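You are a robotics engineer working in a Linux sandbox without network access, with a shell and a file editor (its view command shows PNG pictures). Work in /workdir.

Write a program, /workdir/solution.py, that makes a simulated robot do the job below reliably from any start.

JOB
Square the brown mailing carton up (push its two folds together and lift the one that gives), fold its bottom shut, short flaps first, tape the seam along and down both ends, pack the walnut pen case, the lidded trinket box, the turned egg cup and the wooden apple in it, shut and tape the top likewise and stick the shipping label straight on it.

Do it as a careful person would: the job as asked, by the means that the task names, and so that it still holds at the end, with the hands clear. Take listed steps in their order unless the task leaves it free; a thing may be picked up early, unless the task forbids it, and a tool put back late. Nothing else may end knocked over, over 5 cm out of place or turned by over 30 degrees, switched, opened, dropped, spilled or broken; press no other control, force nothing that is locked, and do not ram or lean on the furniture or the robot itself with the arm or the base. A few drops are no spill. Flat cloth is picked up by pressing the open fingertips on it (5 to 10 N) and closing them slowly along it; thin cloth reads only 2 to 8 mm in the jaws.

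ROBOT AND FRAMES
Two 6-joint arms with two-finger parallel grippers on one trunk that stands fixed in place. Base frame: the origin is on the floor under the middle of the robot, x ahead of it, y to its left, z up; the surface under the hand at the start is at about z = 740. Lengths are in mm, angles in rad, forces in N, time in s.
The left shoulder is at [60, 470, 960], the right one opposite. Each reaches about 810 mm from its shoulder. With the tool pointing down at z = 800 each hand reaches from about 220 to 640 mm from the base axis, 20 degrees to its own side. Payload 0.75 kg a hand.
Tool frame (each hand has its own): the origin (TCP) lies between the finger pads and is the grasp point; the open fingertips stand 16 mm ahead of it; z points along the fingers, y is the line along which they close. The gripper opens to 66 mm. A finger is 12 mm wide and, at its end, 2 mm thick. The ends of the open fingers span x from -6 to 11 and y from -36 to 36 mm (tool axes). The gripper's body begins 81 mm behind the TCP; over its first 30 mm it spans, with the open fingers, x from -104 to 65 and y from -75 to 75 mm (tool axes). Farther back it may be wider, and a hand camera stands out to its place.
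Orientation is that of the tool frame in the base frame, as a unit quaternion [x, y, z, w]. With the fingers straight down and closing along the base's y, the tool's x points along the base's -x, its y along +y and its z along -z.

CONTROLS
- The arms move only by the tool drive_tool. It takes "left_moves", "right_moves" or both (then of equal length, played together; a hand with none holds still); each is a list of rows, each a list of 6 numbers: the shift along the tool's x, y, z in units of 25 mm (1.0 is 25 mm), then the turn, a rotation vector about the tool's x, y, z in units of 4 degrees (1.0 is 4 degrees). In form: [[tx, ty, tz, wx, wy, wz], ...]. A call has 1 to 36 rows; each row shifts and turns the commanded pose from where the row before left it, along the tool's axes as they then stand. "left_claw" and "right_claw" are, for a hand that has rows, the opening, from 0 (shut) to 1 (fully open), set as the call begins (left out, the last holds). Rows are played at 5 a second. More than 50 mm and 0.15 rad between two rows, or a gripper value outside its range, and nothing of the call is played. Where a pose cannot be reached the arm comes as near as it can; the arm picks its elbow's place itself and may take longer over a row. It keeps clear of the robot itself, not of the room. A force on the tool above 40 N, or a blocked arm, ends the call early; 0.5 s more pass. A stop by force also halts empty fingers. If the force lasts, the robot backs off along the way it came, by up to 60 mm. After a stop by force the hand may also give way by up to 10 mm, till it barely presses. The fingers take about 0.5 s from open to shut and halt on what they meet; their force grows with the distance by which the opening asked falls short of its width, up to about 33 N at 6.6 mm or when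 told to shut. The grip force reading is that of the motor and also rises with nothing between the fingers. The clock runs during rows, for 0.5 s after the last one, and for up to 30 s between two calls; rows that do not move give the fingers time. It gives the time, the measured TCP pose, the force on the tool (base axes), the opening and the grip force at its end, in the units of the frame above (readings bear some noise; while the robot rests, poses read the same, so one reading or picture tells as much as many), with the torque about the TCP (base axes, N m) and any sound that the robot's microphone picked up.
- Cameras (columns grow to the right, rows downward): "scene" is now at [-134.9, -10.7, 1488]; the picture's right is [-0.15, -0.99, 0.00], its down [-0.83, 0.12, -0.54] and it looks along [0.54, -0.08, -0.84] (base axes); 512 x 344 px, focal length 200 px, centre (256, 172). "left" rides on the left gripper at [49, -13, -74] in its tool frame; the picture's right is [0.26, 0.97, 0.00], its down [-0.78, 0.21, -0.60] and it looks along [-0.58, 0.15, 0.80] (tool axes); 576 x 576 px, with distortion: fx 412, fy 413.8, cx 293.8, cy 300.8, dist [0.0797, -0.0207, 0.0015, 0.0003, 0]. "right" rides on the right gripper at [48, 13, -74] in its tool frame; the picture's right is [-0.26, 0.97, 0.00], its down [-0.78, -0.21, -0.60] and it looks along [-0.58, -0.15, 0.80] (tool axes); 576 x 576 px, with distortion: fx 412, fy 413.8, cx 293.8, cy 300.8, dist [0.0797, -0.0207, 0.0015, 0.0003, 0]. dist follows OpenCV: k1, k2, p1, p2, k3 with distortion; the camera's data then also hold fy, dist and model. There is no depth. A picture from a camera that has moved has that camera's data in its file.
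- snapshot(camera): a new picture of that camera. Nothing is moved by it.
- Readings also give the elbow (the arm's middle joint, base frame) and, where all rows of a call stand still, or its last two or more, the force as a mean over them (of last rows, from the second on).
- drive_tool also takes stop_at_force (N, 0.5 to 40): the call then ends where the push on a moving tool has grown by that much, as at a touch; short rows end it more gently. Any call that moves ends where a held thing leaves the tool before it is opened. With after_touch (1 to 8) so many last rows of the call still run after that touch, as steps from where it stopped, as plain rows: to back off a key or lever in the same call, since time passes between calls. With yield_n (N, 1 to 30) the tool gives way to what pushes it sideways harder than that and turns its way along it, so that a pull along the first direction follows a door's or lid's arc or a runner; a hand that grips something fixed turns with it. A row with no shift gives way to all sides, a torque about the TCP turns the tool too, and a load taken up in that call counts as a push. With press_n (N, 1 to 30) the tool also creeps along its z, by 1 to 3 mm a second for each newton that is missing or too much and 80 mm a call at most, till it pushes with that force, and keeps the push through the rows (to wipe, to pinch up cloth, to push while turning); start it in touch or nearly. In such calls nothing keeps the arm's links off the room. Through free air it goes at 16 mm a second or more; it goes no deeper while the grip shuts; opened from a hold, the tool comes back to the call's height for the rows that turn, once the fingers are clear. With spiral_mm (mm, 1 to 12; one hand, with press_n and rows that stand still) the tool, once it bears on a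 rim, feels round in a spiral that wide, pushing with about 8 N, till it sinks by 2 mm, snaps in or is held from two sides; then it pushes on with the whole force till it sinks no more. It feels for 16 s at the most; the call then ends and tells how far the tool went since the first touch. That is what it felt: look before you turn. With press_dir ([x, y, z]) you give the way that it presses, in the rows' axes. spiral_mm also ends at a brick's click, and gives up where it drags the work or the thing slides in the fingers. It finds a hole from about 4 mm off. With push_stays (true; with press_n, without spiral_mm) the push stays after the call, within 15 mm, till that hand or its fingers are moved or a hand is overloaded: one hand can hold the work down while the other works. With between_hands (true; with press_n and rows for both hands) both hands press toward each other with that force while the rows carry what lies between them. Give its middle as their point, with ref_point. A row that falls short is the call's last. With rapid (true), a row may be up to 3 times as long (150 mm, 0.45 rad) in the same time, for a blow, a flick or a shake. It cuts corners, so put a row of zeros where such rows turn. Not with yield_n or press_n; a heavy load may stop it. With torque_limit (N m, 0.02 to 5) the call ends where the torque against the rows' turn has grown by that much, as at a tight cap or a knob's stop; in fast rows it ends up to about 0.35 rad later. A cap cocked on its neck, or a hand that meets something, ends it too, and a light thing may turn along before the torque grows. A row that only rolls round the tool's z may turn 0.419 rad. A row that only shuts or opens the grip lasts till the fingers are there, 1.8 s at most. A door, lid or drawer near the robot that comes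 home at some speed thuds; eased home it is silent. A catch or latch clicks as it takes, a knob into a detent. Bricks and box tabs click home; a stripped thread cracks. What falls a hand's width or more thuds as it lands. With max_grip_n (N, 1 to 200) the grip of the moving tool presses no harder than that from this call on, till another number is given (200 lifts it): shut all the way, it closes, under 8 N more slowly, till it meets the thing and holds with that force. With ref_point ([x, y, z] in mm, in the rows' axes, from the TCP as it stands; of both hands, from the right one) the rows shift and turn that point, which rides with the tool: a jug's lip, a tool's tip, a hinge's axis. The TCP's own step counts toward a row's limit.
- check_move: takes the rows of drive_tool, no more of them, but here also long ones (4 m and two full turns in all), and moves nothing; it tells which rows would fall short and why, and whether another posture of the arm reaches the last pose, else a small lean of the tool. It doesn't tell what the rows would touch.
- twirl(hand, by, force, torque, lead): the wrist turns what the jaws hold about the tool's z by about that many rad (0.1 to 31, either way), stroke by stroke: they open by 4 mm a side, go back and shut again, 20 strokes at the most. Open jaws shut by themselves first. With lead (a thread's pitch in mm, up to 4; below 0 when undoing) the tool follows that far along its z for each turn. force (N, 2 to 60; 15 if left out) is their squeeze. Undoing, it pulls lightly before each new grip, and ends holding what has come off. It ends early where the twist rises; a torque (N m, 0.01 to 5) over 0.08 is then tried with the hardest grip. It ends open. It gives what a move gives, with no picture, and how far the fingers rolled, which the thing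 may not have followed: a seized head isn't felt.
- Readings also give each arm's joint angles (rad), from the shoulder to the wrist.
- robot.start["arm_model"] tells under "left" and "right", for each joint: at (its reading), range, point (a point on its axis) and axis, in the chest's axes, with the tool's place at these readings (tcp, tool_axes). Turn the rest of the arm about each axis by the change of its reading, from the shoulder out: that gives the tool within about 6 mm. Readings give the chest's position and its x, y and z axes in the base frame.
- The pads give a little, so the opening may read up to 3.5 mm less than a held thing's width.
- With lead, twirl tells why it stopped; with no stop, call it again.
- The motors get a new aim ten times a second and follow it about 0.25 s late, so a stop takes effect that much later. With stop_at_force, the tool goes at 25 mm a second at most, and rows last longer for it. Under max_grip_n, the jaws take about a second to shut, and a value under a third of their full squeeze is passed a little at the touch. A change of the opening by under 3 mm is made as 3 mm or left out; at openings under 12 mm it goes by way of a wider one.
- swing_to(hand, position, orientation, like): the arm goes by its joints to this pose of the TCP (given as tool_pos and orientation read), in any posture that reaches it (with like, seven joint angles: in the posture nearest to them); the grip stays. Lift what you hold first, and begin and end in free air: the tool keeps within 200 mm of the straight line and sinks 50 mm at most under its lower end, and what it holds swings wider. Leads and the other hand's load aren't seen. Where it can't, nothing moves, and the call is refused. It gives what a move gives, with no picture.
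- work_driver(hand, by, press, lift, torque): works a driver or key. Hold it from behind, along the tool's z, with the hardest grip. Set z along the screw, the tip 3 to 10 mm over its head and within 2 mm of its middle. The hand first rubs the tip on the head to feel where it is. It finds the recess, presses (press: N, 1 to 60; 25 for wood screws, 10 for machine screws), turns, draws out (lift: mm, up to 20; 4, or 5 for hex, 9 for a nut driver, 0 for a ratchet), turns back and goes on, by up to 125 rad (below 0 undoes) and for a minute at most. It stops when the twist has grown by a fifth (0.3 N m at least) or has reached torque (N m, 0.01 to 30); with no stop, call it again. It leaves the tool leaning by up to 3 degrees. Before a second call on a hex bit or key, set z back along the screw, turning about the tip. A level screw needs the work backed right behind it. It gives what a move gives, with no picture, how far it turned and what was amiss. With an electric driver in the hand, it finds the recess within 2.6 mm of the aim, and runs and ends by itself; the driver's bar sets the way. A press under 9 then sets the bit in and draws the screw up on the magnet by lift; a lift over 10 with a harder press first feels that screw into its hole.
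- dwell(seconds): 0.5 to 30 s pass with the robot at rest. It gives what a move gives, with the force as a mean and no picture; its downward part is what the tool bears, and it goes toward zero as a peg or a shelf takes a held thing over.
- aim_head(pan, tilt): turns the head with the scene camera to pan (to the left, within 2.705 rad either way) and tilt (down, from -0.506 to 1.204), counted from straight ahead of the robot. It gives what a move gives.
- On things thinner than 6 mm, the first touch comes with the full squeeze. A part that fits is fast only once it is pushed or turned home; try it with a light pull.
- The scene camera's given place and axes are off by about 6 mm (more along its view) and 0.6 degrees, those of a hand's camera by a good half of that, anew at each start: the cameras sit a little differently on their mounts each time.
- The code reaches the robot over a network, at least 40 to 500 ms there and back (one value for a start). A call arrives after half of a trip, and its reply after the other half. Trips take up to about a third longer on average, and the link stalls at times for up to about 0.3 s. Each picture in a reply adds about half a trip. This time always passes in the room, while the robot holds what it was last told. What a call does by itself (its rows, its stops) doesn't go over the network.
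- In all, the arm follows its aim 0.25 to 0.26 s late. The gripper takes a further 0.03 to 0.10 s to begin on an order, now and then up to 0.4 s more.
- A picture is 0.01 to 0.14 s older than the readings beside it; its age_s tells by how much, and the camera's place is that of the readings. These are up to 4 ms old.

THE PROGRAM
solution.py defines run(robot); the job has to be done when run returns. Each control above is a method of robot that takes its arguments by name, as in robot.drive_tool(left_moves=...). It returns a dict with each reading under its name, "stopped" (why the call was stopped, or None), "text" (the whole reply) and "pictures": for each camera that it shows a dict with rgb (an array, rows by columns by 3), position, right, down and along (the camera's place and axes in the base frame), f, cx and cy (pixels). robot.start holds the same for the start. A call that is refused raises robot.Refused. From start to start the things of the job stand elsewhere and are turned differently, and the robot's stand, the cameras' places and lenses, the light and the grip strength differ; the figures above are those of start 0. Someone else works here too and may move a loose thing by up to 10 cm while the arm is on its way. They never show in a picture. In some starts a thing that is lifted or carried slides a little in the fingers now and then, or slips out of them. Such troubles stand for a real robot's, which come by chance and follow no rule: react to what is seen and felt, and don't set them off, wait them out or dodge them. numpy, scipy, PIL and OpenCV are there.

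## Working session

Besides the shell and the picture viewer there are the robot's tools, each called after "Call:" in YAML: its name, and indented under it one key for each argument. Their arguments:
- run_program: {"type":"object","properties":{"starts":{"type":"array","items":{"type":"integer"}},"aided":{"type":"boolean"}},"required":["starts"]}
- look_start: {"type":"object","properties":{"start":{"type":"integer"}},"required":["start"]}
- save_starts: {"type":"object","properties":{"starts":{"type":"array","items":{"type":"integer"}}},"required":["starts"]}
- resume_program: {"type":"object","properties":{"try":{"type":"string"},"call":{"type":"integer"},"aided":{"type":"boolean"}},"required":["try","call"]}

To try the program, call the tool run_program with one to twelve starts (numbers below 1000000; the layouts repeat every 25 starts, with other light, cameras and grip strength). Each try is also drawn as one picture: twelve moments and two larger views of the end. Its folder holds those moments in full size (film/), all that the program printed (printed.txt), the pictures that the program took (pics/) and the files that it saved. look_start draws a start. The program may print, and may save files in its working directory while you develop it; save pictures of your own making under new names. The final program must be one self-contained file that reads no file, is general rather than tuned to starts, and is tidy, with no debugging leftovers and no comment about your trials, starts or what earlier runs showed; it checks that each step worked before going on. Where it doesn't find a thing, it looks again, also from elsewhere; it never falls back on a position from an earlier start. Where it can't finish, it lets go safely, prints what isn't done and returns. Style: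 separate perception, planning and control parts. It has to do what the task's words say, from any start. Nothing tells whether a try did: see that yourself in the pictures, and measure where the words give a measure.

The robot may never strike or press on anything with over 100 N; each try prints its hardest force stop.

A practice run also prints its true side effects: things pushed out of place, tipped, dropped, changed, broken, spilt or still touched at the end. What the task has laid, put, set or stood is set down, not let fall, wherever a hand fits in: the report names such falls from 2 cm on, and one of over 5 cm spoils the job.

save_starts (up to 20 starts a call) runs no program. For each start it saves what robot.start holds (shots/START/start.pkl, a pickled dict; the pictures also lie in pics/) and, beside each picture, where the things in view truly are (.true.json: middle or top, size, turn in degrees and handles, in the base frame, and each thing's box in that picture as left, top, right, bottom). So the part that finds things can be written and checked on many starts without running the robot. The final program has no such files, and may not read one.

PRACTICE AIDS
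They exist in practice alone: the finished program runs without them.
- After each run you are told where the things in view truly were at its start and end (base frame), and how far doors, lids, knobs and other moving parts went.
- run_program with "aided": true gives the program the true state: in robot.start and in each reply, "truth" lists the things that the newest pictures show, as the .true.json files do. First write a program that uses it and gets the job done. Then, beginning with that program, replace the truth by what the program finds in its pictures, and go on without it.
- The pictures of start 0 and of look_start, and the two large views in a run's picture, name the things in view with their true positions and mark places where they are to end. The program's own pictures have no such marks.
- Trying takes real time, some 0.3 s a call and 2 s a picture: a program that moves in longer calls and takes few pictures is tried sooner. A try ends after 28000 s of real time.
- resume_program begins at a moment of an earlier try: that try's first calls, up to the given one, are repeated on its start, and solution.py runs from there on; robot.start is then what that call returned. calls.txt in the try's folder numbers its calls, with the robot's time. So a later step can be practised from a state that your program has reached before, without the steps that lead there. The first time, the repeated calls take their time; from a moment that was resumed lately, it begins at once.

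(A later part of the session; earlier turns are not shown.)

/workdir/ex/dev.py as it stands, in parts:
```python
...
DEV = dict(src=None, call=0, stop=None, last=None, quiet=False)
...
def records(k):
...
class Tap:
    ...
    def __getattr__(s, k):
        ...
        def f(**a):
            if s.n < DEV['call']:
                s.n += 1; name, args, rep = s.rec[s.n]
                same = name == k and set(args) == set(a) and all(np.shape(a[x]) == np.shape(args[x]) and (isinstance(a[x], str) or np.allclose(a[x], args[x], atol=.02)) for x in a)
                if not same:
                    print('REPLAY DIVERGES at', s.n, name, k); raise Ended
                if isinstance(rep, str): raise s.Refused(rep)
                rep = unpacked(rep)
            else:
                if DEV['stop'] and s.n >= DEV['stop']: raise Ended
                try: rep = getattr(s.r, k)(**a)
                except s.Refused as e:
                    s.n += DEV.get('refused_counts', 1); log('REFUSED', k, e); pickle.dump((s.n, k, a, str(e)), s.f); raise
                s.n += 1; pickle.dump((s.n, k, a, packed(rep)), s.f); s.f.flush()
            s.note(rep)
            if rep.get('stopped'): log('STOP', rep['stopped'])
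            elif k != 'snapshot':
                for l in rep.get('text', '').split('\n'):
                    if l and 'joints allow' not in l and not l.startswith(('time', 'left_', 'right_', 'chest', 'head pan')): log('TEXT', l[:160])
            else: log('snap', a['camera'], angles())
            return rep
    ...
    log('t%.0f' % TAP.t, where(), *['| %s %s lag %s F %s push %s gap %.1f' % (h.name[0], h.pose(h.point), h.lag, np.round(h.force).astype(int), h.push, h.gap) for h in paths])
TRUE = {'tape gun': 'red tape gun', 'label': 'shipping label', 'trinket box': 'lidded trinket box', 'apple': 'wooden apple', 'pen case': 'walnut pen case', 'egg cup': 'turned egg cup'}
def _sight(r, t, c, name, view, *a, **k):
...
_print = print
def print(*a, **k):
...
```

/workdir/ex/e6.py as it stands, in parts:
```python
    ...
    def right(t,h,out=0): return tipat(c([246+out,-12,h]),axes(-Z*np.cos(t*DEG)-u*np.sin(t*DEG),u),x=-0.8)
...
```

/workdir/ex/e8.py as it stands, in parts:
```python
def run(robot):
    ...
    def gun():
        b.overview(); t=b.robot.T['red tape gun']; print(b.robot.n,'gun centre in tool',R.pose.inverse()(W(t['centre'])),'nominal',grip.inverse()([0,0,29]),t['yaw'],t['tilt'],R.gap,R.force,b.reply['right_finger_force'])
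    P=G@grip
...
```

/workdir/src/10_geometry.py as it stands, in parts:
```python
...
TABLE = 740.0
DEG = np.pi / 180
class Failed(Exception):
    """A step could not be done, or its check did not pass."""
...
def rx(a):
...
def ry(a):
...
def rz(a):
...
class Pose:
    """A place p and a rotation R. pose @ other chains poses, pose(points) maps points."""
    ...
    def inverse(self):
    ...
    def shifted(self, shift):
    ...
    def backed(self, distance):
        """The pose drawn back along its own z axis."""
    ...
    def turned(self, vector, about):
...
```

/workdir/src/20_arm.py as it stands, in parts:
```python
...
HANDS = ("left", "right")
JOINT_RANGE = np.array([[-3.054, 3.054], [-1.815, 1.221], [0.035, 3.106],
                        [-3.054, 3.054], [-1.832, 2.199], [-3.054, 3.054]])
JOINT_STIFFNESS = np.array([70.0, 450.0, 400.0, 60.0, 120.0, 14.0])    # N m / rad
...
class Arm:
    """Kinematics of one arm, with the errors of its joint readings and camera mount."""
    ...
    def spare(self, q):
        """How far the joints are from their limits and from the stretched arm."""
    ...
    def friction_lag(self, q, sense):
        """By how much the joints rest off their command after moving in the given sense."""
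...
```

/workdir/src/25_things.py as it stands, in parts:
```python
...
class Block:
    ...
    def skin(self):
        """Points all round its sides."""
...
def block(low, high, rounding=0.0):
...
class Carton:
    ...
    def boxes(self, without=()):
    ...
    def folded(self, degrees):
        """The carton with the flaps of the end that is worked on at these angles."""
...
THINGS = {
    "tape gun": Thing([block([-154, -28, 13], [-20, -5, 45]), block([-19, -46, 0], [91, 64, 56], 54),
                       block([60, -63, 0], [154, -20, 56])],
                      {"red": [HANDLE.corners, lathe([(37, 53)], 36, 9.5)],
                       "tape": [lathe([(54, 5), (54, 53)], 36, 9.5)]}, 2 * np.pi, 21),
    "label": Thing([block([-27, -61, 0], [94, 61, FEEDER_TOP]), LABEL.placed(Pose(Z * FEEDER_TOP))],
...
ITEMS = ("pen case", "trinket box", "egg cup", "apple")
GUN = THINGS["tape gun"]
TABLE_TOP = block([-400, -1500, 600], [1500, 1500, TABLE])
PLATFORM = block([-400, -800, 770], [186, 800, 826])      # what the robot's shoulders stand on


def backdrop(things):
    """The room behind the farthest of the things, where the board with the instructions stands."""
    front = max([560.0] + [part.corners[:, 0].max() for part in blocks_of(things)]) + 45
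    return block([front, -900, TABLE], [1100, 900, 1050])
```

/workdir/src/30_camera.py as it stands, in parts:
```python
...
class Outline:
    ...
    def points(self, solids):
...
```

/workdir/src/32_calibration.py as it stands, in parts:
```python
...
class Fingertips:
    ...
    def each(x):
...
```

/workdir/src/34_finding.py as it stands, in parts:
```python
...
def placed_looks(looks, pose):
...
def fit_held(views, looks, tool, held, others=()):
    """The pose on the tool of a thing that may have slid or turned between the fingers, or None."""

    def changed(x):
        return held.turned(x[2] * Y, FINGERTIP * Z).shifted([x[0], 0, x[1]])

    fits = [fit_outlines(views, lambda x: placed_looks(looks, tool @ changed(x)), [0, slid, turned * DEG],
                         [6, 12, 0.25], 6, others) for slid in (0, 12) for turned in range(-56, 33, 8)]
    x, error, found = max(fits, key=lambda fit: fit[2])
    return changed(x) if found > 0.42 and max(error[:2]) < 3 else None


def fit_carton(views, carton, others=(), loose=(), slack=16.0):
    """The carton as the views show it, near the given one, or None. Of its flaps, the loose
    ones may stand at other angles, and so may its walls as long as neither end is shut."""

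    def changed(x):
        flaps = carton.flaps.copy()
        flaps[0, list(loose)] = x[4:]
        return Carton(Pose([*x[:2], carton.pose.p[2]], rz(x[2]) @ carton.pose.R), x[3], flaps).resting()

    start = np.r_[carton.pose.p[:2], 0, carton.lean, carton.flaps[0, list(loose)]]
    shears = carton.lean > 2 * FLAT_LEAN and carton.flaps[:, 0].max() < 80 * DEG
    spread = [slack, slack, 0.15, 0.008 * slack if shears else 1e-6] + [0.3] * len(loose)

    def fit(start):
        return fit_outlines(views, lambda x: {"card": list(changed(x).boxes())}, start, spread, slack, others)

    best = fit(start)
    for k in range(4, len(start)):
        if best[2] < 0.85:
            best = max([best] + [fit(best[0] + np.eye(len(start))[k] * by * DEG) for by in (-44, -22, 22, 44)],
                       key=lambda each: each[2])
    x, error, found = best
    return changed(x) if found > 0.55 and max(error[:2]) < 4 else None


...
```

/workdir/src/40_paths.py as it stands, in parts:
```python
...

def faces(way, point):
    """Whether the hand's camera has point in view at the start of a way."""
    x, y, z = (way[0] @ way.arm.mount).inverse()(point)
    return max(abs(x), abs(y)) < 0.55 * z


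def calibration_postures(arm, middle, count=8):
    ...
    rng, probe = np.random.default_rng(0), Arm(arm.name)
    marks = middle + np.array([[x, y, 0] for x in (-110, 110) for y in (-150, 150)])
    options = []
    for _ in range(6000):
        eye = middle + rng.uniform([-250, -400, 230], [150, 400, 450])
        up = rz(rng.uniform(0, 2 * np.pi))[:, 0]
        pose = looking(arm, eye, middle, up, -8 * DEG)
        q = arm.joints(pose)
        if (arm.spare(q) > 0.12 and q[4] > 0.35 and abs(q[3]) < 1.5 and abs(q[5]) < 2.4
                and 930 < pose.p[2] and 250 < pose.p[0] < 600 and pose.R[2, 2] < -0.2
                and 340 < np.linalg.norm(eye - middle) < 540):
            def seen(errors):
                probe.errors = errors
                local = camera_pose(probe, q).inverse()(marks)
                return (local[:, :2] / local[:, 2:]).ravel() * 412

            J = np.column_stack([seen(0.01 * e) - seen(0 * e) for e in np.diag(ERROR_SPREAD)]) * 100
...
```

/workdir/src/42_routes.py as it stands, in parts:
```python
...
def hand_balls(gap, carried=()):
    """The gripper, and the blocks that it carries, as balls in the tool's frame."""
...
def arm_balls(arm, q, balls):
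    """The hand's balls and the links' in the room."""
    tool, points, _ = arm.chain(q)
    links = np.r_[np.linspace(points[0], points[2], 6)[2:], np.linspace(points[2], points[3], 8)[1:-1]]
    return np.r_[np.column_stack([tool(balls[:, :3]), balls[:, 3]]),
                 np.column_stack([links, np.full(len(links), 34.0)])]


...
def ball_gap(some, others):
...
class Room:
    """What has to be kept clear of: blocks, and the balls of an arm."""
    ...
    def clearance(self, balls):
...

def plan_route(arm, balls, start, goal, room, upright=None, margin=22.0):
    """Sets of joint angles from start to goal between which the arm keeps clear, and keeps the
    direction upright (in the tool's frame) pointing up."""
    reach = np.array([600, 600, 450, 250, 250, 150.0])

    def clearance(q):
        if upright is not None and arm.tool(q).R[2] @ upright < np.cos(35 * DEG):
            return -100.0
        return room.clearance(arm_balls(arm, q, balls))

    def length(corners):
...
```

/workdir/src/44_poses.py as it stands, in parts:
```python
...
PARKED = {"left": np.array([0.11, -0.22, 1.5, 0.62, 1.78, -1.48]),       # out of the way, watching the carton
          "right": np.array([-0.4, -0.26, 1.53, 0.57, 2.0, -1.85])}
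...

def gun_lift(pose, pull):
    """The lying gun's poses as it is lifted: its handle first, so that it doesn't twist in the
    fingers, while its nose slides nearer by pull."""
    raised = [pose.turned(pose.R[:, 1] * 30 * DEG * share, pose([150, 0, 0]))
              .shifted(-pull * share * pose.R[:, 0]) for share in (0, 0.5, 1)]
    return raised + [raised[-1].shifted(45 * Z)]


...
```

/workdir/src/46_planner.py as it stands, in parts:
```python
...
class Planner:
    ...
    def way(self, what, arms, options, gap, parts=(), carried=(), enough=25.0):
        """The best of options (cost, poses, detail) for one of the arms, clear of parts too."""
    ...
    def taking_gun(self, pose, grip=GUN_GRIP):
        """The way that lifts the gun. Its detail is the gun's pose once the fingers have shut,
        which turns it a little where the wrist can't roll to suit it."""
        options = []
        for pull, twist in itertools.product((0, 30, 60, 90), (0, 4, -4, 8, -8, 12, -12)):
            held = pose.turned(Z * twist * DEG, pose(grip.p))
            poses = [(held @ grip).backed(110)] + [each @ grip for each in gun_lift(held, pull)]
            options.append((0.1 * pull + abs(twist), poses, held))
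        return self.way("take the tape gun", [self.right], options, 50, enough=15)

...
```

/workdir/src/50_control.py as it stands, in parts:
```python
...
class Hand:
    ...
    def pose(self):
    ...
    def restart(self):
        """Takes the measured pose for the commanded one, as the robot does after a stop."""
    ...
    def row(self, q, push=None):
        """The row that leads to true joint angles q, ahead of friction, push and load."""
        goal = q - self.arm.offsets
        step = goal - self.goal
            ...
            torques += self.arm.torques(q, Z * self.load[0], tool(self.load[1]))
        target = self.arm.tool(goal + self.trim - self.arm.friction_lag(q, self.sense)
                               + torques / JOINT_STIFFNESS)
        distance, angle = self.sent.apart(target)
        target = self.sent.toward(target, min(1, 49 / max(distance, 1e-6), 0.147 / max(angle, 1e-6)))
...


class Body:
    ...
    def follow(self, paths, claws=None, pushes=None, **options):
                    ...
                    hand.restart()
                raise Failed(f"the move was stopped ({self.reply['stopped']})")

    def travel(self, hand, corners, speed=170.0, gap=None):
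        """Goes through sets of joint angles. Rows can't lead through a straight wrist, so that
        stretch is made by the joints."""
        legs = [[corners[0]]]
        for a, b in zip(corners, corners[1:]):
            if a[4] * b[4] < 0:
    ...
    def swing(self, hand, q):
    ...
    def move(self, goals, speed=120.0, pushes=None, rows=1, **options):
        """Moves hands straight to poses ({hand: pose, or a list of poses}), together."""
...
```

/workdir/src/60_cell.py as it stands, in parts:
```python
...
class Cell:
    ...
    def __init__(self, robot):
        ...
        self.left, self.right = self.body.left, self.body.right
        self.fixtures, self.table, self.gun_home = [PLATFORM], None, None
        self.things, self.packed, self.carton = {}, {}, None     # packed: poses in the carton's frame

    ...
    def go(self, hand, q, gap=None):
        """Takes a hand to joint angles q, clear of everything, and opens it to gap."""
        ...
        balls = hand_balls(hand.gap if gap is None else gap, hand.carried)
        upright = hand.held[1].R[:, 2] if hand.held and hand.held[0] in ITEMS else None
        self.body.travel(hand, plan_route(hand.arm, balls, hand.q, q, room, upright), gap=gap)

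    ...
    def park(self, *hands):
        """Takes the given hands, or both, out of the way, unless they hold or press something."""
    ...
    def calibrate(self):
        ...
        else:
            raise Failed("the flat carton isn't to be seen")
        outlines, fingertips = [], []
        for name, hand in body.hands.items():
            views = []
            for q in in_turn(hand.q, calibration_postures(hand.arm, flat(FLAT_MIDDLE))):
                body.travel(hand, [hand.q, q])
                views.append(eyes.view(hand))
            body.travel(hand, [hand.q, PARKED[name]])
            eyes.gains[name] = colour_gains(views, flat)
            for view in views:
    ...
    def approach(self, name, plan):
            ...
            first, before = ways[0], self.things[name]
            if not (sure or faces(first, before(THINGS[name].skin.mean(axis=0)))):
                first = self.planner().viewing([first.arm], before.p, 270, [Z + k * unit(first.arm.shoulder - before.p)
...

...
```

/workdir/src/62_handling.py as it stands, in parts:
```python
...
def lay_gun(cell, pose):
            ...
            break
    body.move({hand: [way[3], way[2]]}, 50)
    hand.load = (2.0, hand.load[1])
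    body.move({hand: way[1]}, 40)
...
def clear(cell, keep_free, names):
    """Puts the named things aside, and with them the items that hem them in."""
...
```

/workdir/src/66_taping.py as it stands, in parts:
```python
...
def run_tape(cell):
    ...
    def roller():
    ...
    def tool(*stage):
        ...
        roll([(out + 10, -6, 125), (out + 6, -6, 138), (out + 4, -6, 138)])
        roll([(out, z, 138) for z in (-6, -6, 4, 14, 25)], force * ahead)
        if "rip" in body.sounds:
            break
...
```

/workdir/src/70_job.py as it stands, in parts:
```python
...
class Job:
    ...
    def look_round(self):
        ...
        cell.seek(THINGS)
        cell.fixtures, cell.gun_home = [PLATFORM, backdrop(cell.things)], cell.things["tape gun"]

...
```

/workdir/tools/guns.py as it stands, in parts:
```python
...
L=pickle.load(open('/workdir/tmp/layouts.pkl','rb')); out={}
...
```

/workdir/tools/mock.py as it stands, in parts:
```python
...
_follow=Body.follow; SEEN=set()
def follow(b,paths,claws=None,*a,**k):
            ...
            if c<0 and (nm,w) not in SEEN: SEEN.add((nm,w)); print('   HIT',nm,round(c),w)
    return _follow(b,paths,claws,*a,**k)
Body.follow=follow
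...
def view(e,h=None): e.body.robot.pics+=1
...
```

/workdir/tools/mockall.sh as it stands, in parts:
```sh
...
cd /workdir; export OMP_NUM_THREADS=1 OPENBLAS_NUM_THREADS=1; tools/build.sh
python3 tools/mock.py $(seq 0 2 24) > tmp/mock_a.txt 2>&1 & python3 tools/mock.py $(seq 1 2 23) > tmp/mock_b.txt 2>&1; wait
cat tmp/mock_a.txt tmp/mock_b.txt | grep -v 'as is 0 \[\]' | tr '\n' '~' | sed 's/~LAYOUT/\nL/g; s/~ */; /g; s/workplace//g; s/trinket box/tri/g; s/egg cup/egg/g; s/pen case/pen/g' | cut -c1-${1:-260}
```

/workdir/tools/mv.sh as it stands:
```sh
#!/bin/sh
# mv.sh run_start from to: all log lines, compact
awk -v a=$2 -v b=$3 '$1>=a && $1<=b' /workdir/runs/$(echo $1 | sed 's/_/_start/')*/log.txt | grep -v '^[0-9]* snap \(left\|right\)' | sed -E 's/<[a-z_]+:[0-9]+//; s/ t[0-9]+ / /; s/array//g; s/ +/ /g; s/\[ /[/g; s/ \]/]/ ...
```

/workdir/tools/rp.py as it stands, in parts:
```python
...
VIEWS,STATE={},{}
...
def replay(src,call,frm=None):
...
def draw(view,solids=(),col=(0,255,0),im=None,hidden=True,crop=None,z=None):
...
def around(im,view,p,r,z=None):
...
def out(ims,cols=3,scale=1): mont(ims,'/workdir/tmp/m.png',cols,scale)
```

```bash
cd /workdir; cat > tmp/t.py <<'E'
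exec(open('/workdir/tools/rp.py').read())
DEV['quiet']=True
R=records('61_7'); a=Arm('right')
for n in (30,32,33):
    if 'right_joint angles' in R[n][2]:
        q=np.delete(R[n][2]['right_joint angles'],2); B=arm_balls(a,q,hand_balls(66)); H=B[:-10]
        _print(n,q/DEG,a.tool(q).p,'hand-forearm',ball_gap(H[:-2],B[-6:-1]),'hand-upper',ball_gap(H,B[-10:-6]),'plat',Room([PLATFORM]).clearance(B))
R=records('61_5'); q=np.delete(R[86][2]['right_joint angles'],2); B=arm_balls(a,q,hand_balls(66)); H=B[:-10]
_print(q/DEG,'hand-forearm',ball_gap(H[:-2],B[-6:-1]),'hand-upper',ball_gap(H,B[-10:-6]))
# all postures really reached: extremes of wrist pitch by roll
Q=[]
for k in ['59_4','58_4','56_4']+['61_%d'%s for s in (0,2,5,6,7,8,10,11)]:
    for n,r in records(k).items():
        if isinstance(r[2],dict) and 'right_joint angles' in r[2]:
            Q+=[np.delete(r[2][h+'_joint angles'],2) for h in HANDS]
Q=np.array(Q)/DEG
for lo in range(-180,180,30):
    m=(Q[:,5]>=lo)&(Q[:,5]<lo+30)
    if m.any(): _print(lo,round(Q[m,4].min()),round(Q[m,4].max()),end=' | ')
_print('elbow max',np.sort(np.unique(Q[:,2].round()))[-8:])
E
python3 tmp/t.py; grep -rn check_move ex/*.py tools/*.py | head -3 | cut -c1-150
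```

```text
30 [ 81.9 -48.2 166.3 -79.7  69.7 -65.6] [ 260.3 -370.8 1001.3] hand-forearm 70.0239634678602 hand-upper 80.55394241732634 plat 111.25666009177871
32 [ 44.4 -29.9 155.9 -32.3  72.7 -30.3] [ 201.7 -473.9  908.4] hand-forearm 70.31891857415948 hand-upper 93.16676764923159 plat 63.54659779313977
33 [ 44.5 -29.3 155.5 -31.9  73.  -29.5] [ 201.3 -472.6  908.5] hand-forearm 70.13668908894627 hand-upper 93.66765329357565 plat 63.65644685346979
[-16.4  -9.8 153.5   4.7  35.6 161.6] hand-forearm 85.87585264087343 hand-upper 112.77338337182087
-180 24 126 | -150 18 107 | -120 -61 125 | -90 -59 117 | -60 -36 112 | -30 -28 112 | 0 -32 104 | 30 -55 95 | 60 -63 119 | 90 -10 110 | 120 21 103 | 150 21 100 | elbow max [150. 151. 152. 153. 154. 155. 156. 166.]
```

```bash
cd /workdir; cat > tmp/t.py <<'E'
exec(open('/workdir/tools/rp.py').read())
DEV['quiet']=True
ims=[]
_fo=fit_outlines
def fit_outlines(*a):
    r=_fo(*a)
    if len(a[2])>4: _print(a[2][4:]/DEG,'->',r[0][2:]/DEG,round(r[2],2))
    return r
replay('61_6',183,180)
for n in (181,182,183):
    v=VIEWS[n]; c=JOB.cell.carton.folded(0); ims.append(cv2.resize(around(draw(v,list(c.boxes())),v,c.pose.p,200),(330,330)))
out(ims,3)
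E
python3 tmp/t.py; tools/mv.sh 061_8 322 352 | grep -v 'settle\|WAY' | cut -c1-125 | head -24
```

```text
[0. 0.] -> [-0.1 86.6 -1.   0.5] 0.75
[-45.    0.5] -> [ -0.   87.2 -33.8   0.7] 0.66
[-23.    0.5] -> [-0.1 86.8 -1.9  0.6] 0.75
[21.   0.5] -> [ 0.  87.  15.4  0.6] 0.74
[43.   0.5] -> [ 0.1 87.  41.5  0.6] 0.76
[ 41.5 -43.4] -> [  1.1  86.8  40.  -54.6] 0.66
[ 41.5 -21.4] -> [ 0.1 87.1 40.   0.4] 0.76
[41.5 22.6] -> [ 0.1 87.1 40.   0.7] 0.74
[41.5 44.6] -> [ 0.9 87.  40.  46.1] 0.64
Trouble with the step 'fold the bottom shut': there is no room or reach to fold the near short flap.
failed at call 183
ended at call 183
323 snap scene bbf=90 bw=90 fbf=90 ftf=1 lbf=90 ltf=-0 lw=90 rbf=90
323 TRACK run_tape:2486 [352 -94 861] yaw -40 lean 90 [90 90 90 90] err [-0 -1 0] spread 1 yaw 0 0s
324 snap scene bbf=90 bw=90 fbf=90 ftf=1 lbf=90 ltf=-0 lw=90 rbf=90
325 HELD None 0s
326 roll:2505| r [449 -180 850] lag [2 0 5] F [-3 0 -2] push [0 0 0] gap 21
327 roll:2505| r [448 -177 855] lag [0 0 0] F [-3 -1 -3] push [1 0 2] gap 21
328 roll:2505| r [446 -174 855] lag [0 -0 0] F [4 0 -6] push [1 0 2] gap 21
329 roll:2505| r [426 -155 859] lag [17 -18 -3] F [4 2 -7] push [-2 3 2] gap 21
330 roll:2505| r [426 -156 857] lag [17 -16 -1] F [4 0 -8] push [-3 3 1] gap 21
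331 roll:2505| r [423 -157 864] lag [20 -15 1] F [4 0 -8] push [-3 2 1] gap 21
332 roll:2505| r [425 -158 875] lag [18 -14 0] F [3 0 -7] push [-3 3 1] gap 21
333 roll:2505| r [425 -158 885] lag [18 -15 1] F [1 0 -8] push [-2 3 1] gap 21
334 run_tape:2513| r [448 -181 882] lag [4 0 4] F [-4 -1 -3] gap 21
335 roll:2505| r [449 -180 850] lag [2 0 5] F [5 1 -6] push [1 0 1] gap 21
336 roll:2505| r [448 -177 855] lag [-0 0 -0] F [-4 0 -3] push [2 0 3] gap 21
337 roll:2505| r [448 -176 857] lag [-1 0 -1] F [2 -1 -5] push [2 0 2] gap 21
338 roll:2505| r [421 -150 862] lag [22 -22 -6] F [5 0 -7] push [-3 5 2] gap 21
339 roll:2505| r [421 -152 859] lag [22 -21 -3] F [4 1 -7] push [-3 4 0] gap 21
340 roll:2505| r [418 -154 863] lag [25 -19 2] F [4 2 -7] push [-3 4 -0] gap 21
341 roll:2505| r [418 -154 873] lag [25 -18 2] F [1 0 -7] push [-3 5 0] gap 21
342 roll:2505| r [421 -153 886] lag [22 -19 0] F [0 0 -7] push [-2 6 0] gap 21
343 run_tape:2513| r [449 -181 881] lag [3 0 5] F [-4 0 -3] gap 21
344 roll:2505| r [449 -180 851] lag [1 0 4] F [4 1 -7] push [1 0 1] gap 21
345 roll:2505| r [449 -177 857] lag [-1 0 -1] F [-3 0 -3] push [2 0 3] gap 21
```

View /workdir/tmp/m.png

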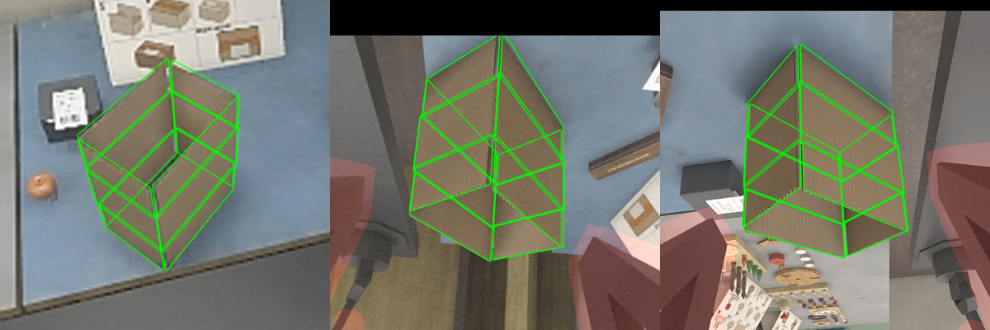

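```bash
cd /workdir; grep HELD runs/061_start8/log.txt; cat > tmp/t.py <<'E'
exec(open('/workdir/tools/rp.py').read())
DEV['quiet']=True
ims=[]
replay('61_8',325)
h=JOB.cell.right; G=h.pose@h.held[1]; T=TAP.T['red tape gun']; _print(G.p,G([0,0,29]),TAP.W(T['centre']),T['n'])
for n in (324,325):
    v=VIEWS[n]; L=placed_looks(GUN.looks,G); im=draw(v,L['red']+L['tape']); ims.append(cv2.resize(around(im,v,G.p,200),(400,400)))
out(ims,2)
R=records('61_8')
for n in range(300,323):
    if R[n][0]!='snapshot': _print(n,R[n][0][:5],len(R[n][1].get('right_moves',[])),R[n][2]['right_finger_gap'],R[n][2]['right_finger_force'],np.round(R[n][2]['right_tool_pos']),np.round(np.delete(R[n][2]['right_joint angles'],2)/DEG),end=' ;')
E
python3 tmp/t.py | cut -c1-1800
```

```text
325 HELD None 0.8s
362 HELD (array([-5.7,  0. , 19.7]), array([  0. , -19.1,   0. ])) 0.8s
418 HELD None 0.8s
ended at call 325
[ 528.3 -211.4  991.2] [ 509.2 -233.3  991.3] [ 532.4 -212.6  992. ] 325
300 drive 5 65.9 0.0 [ 342. -498.  911.] [ -0. -24. 151. 157. -20.   9.] ;301 drive 1 65.9 0.0 [ 344. -498.  912.] [ -1. -23. 151. 157. -19.   7.] ;302 drive 1 65.9 0.1 [ 347. -499.  916.] [ -1. -24. 151. 157. -19.   8.] ;304 drive 5 49.9 0.0 [ 389. -503.  938.] [ -1. -20. 148. 137. -11.  28.] ;305 swing 0 49.9 0.1 [ 456. -455.  963.] [ -4. -11. 139.  90.  12.  70.] ;306 drive 14 49.9 0.1 [ 382. -527.  874.] [ -9.   6. 120.  -1.  56. 155.] ;307 drive 4 49.9 0.2 [ 381. -527.  799.] [ -9.  17. 124.  -2.  42. 156.] ;308 drive 1 49.9 0.0 [ 386. -526.  802.] [ -9.  17. 123.  -1.  42. 155.] ;309 drive 1 49.9 0.2 [ 383. -527.  804.] [ -9.  16. 124.  -1.  42. 155.] ;310 drive 1 49.9 0.0 [ 383. -526.  803.] [ -9.  16. 124.  -1.  42. 155.] ;311 drive 1 49.9 0.0 [ 384. -527.  803.] [-10.  16. 124.  -1.  42. 155.] ;312 drive 5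 49.9 0.0 [ 382. -527.  767.] [-10.  22. 124.  -1.  36. 155.] ;313 drive 1 49.9 0.1 [ 384. -527.  767.] [-10.  22. 124.  -1.  36. 155.] ;314 drive 1 49.9 0.1 [ 386. -528.  770.] [-10.  22. 124.  -1.  36. 155.] ;315 drive 1 49.9 0.0 [ 384. -527.  768.] [ -9.  22. 124.  -1.  36. 156.] ;316 drive 4 21.8 23.5 [ 384. -526.  768.] [ -9.  22. 124.  -1.  36. 156.] ;317 drive 13 21.8 22.9 [ 423. -519.  904.] [ -3.  28.  86. -10.  97. 164.] ;318 drive 20 21.8 22.2 [ 582. -414.  900.] [  8.  18. 108. -28.  13.  91.] ;319 swing 0 21.8 23.0 [ 581. -345.  923.] [ 11.  17. 114. -35. -10.  73.] ;320 drive 11 21.8 23.1 [ 496. -225. 1021.] [ 17.  10. 126. -43. -51.  37.] ;321 drive 1 21.8 23.1 [ 496. -225. 1025.] [ 17.  10. 126. -44. -51.  38.] ;322 drive 1 21.8 23.1 [ 499. -227. 1029.] [ 17.   9. 125. -44. -51.  38.] ;
```

View /workdir/tmp/m.png

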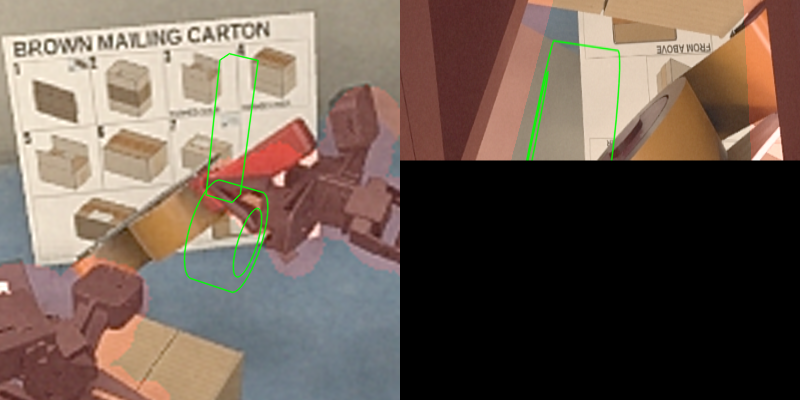

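```bash
cd /workdir
python3 - <<'E'
import sys; sys.path.append('tools'); from ed import sub
# reach and the robot's own body
sub('20','''JOINT_RANGE = np.array([[-3.054, 3.054], [-1.815, 1.221], [0.035, 3.106],
                        [-3.054, 3.054], [-1.832, 2.199], [-3.054, 3.054]])''','''JOINT_RANGE = np.array([[-3.054, 3.054], [-1.815, 1.221], [0.25, 2.68],     # the elbow's, as far as is safe
                        [-3.054, 3.054], [-1.832, 2.199], [-3.054, 3.054]])''')
sub('25','''PLATFORM = block([-400, -800, 770], [186, 800, 826])      # what the robot's shoulders stand on
''','''STAND = [block([-400, -800, 770], [186, 800, 826]),      # the robot's platform, and its shoulders
         *[block([-15, y - 75, 826], [135, y + 75, 990], 75) for y in (-470, 470)]]
''')
sub('42','np.linspace(points[0], points[2], 6)[2:]','np.linspace(points[0], points[2], 6)[3:]')
sub('60','''        self.fixtures, self.table, self.gun_home = [PLATFORM], None, None
''','''        self.fixtures, self.table, self.gun_home = STAND + [UNSEEN], None, None
''')
sub('25','''

def backdrop(''','''UNSEEN = block([0, -900, TABLE], [900, 900, 850])        # what things may fill till they are found


def backdrop(''')
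sub('70','[PLATFORM, backdrop(cell.things)]','STAND + [backdrop(cell.things)]')
sub('60','''                body.travel(hand, [hand.q, q])
                views.append(eyes.view(hand))
            body.travel(hand, [hand.q, PARKED[name]])
''','''                self.go(hand, q)
                views.append(eyes.view(hand))
            self.park(hand)
''')
sub('60','''        outlines, fingertips = [], []
        for name, hand in body.hands.items():
            views = []
''','''        outlines, fingertips = [], []
        for name, hand in body.hands.items():
            views, hand.goal = [], hand.q
            hand.arm.errors = np.zeros(12)
''')
sub('60','''            views, hand.goal = [], hand.q
            hand.arm.errors = np.zeros(12)
''','''            views, hand.arm.errors = [], np.zeros(12)
''')
sub('40','arm.spare(q) > 0.12 and q[4] > 0.35','arm.spare(q) > 0.12 and q[2] < 2.45 and q[4] > 0.35')
sub('50','''        target = self.arm.tool(goal + self.trim - self.arm.friction_lag(q, self.sense)
                               + torques / JOINT_STIFFNESS)
''','''        command = goal + self.trim - self.arm.friction_lag(q, self.sense) + torques / JOINT_STIFFNESS
        target = self.arm.tool(np.clip(command, *(JOINT_RANGE + [0.01, -0.01]).T))
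''')
sub('50','''                raise Failed(f"the move was stopped ({self.reply['stopped']})")
''','''                raise Failed(f"the move was stopped ({self.reply['stopped']})")
            if "out of reach" in self.reply["text"]:
                for hand in paths:    # so that the commanded pose is known again
                    hand.restart()
                    self.swing(hand, hand.q)
                raise Failed("a move fell short")
''')
# what is carried
sub('42','''def plan_route(arm, balls, start, goal, room, upright=None, margin=22.0):
    """Sets of joint angles from start to goal between which the arm keeps clear, and keeps the
    direction upright (in the tool's frame) pointing up."""''','''def plan_route(arm, balls, start, goal, room, held=None, margin=22.0):
    """Sets of joint angles from start to goal between which the arm keeps clear. What it holds (name,
    pose on the tool) is kept upright; the gun on edge, as it would twist in the fingers if flat."""''')
sub('42','''        if upright is not None and arm.tool(q).R[2] @ upright < np.cos(35 * DEG):
            return -100.0
        return room.clearance(arm_balls(arm, q, balls))
''','''        leeway = 0.0
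        if held:
            upright = arm.tool(q).R[2] @ held[1].R[:, 2]
            leeway = 0.55 - abs(upright) if held[0] == "tape gun" else upright - np.cos(35 * DEG)
        return min(room.clearance(arm_balls(arm, q, balls)), margin + 150 * leeway)
''')
sub('60','''        upright = hand.held[1].R[:, 2] if hand.held and hand.held[0] in ITEMS else None
        self.body.travel(hand, plan_route(hand.arm, balls, hand.q, q, room, upright), gap=gap)''','''        self.body.travel(hand, plan_route(hand.arm, balls, hand.q, q, room, hand.held), gap=gap)''')
sub('44','''def gun_lift(pose, pull):
    """The lying gun's poses as it is lifted: its handle first, so that it doesn't twist in the
    fingers, while its nose slides nearer by pull."""
    raised = [pose.turned(pose.R[:, 1] * 30 * DEG * share, pose([150, 0, 0]))
              .shifted(-pull * share * pose.R[:, 0]) for share in (0, 0.5, 1)]
    return raised + [raised[-1].shifted(45 * Z)]
''','''def gun_lift(pose, pull, swerve):
    """The lying gun's poses as it is lifted. So that it doesn't twist in the fingers, it is first
    rolled up on edge on its nose, which meanwhile slides nearer by pull and swerves to the right."""
    nose, stages = Pose([150, -62, 0]), ((0, 0, 0), (8, 6, 0), (13, 30, 0.5), (18, 58, 1))
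    raised = [pose @ Pose(np.array([-pull, -swerve, 2]) * share) @ nose
              @ Pose(R=rz(-share * swerve / 190) @ ry(pitch * DEG) @ rx(roll * DEG)) @ nose.inverse()
              for pitch, roll, share in stages]
    return raised + [raised[-1].shifted(55 * Z)]
''')
sub('46','''        for pull, twist in itertools.product((0, 30, 60, 90), (0, 4, -4, 8, -8, 12, -12)):
            held = pose.turned(Z * twist * DEG, pose(grip.p))
            poses = [(held @ grip).backed(110)] + [each @ grip for each in gun_lift(held, pull)]
            options.append((0.1 * pull + abs(twist), poses, held))
''','''        for swerve, pull, twist in itertools.product((0, 30, 60, 90), (0, 30, 60), (0, 4, -4, 8, -8, 12, -12)):
            held = pose.turned(Z * twist * DEG, pose(grip.p))
            poses = [(held @ grip).backed(110)] + [each @ grip for each in gun_lift(held, pull, swerve)]
            options.append((0.1 * (pull + swerve) + abs(twist), poses, held))
''')
sub('62','''    body.move({hand: [way[3], way[2]]}, 50)
''','''    body.move({hand: way[-2:1:-1]}, 60)
''')
sub('40','''def faces(way, point):
    """Whether the hand's camera has point in view at the start of a way."""
    x, y, z = (way[0] @ way.arm.mount).inverse()(point)
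    return max(abs(x), abs(y)) < 0.55 * z
''','''def faces(way, points):
    """Whether the hand's camera has a good part of the points in view at the start of a way."""
    local = (way[0] @ way.arm.mount).inverse()(points)
    return np.mean(np.abs(local[:, :2]).max(axis=1) < 0.66 * local[:, 2]) > 0.2
''')
sub('60','faces(first, before(THINGS[name].skin.mean(axis=0)))','faces(first, before(THINGS[name].skin))')
sub('34','''    for k in range(4, len(start)):
        if best[2] < 0.85:
            best = max([best] + [fit(best[0] + np.eye(len(start))[k] * by * DEG) for by in (-44, -22, 22, 44)],
                       key=lambda each: each[2])
''','''    for k in range(4, len(start)):
        other = max((fit(np.r_[best[0][:k], angle * DEG, best[0][k + 1:]]) for angle in (0, -22, -44, -66, -88)),
                    key=lambda each: each[2])
        best = other if other[2] > best[2] + 0.025 else best
''')
sub('66','''        roll([(out, z, 138) for z in (-6, -6, 4, 14, 25)], force * ahead)
''','''        roll([(out, -6, 138)] * 2, force * ahead)
        if roller()[0] < out - 13:
            raise Failed("the roller doesn't meet the carton")
        roll([(out, z, 138) for z in (4, 14, 25)], force * ahead)
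''')
sub('34','for turned in range(-56, 33, 8)]','for turned in range(-72, 33, 8)]')
sub('tools/mock.py','''    return _follow(b,paths,claws,*a,**k)''','''    if b.right in paths and b.right.held and b.right.held[0]=='tape gun' and 'begin' in w+'begin'*('lay_gun' in w and sys._getframe(1).f_code.co_name=='travel'):
        gz=max(abs(b.right.arm.tool(q).R[2,2]) for q in paths[b.right])
        if V or gz>.66: print('   gz %.2f'%gz,len(paths[b.right]),w)
    return _follow(b,paths,claws,*a,**k)''')
E
grep -n PLATFORM src/*.py tools/mock*.py | head; python3 tools/mock.py -v 4 2>&1 | grep -v moving | tail -32
```

```text
LAYOUT 4
   look round calls 1 t5 cpu 0
  FAILED make room : there is no place to square the carton up @ make_room:2657 > plan_workplace:76 > plan_workplace:1606
```

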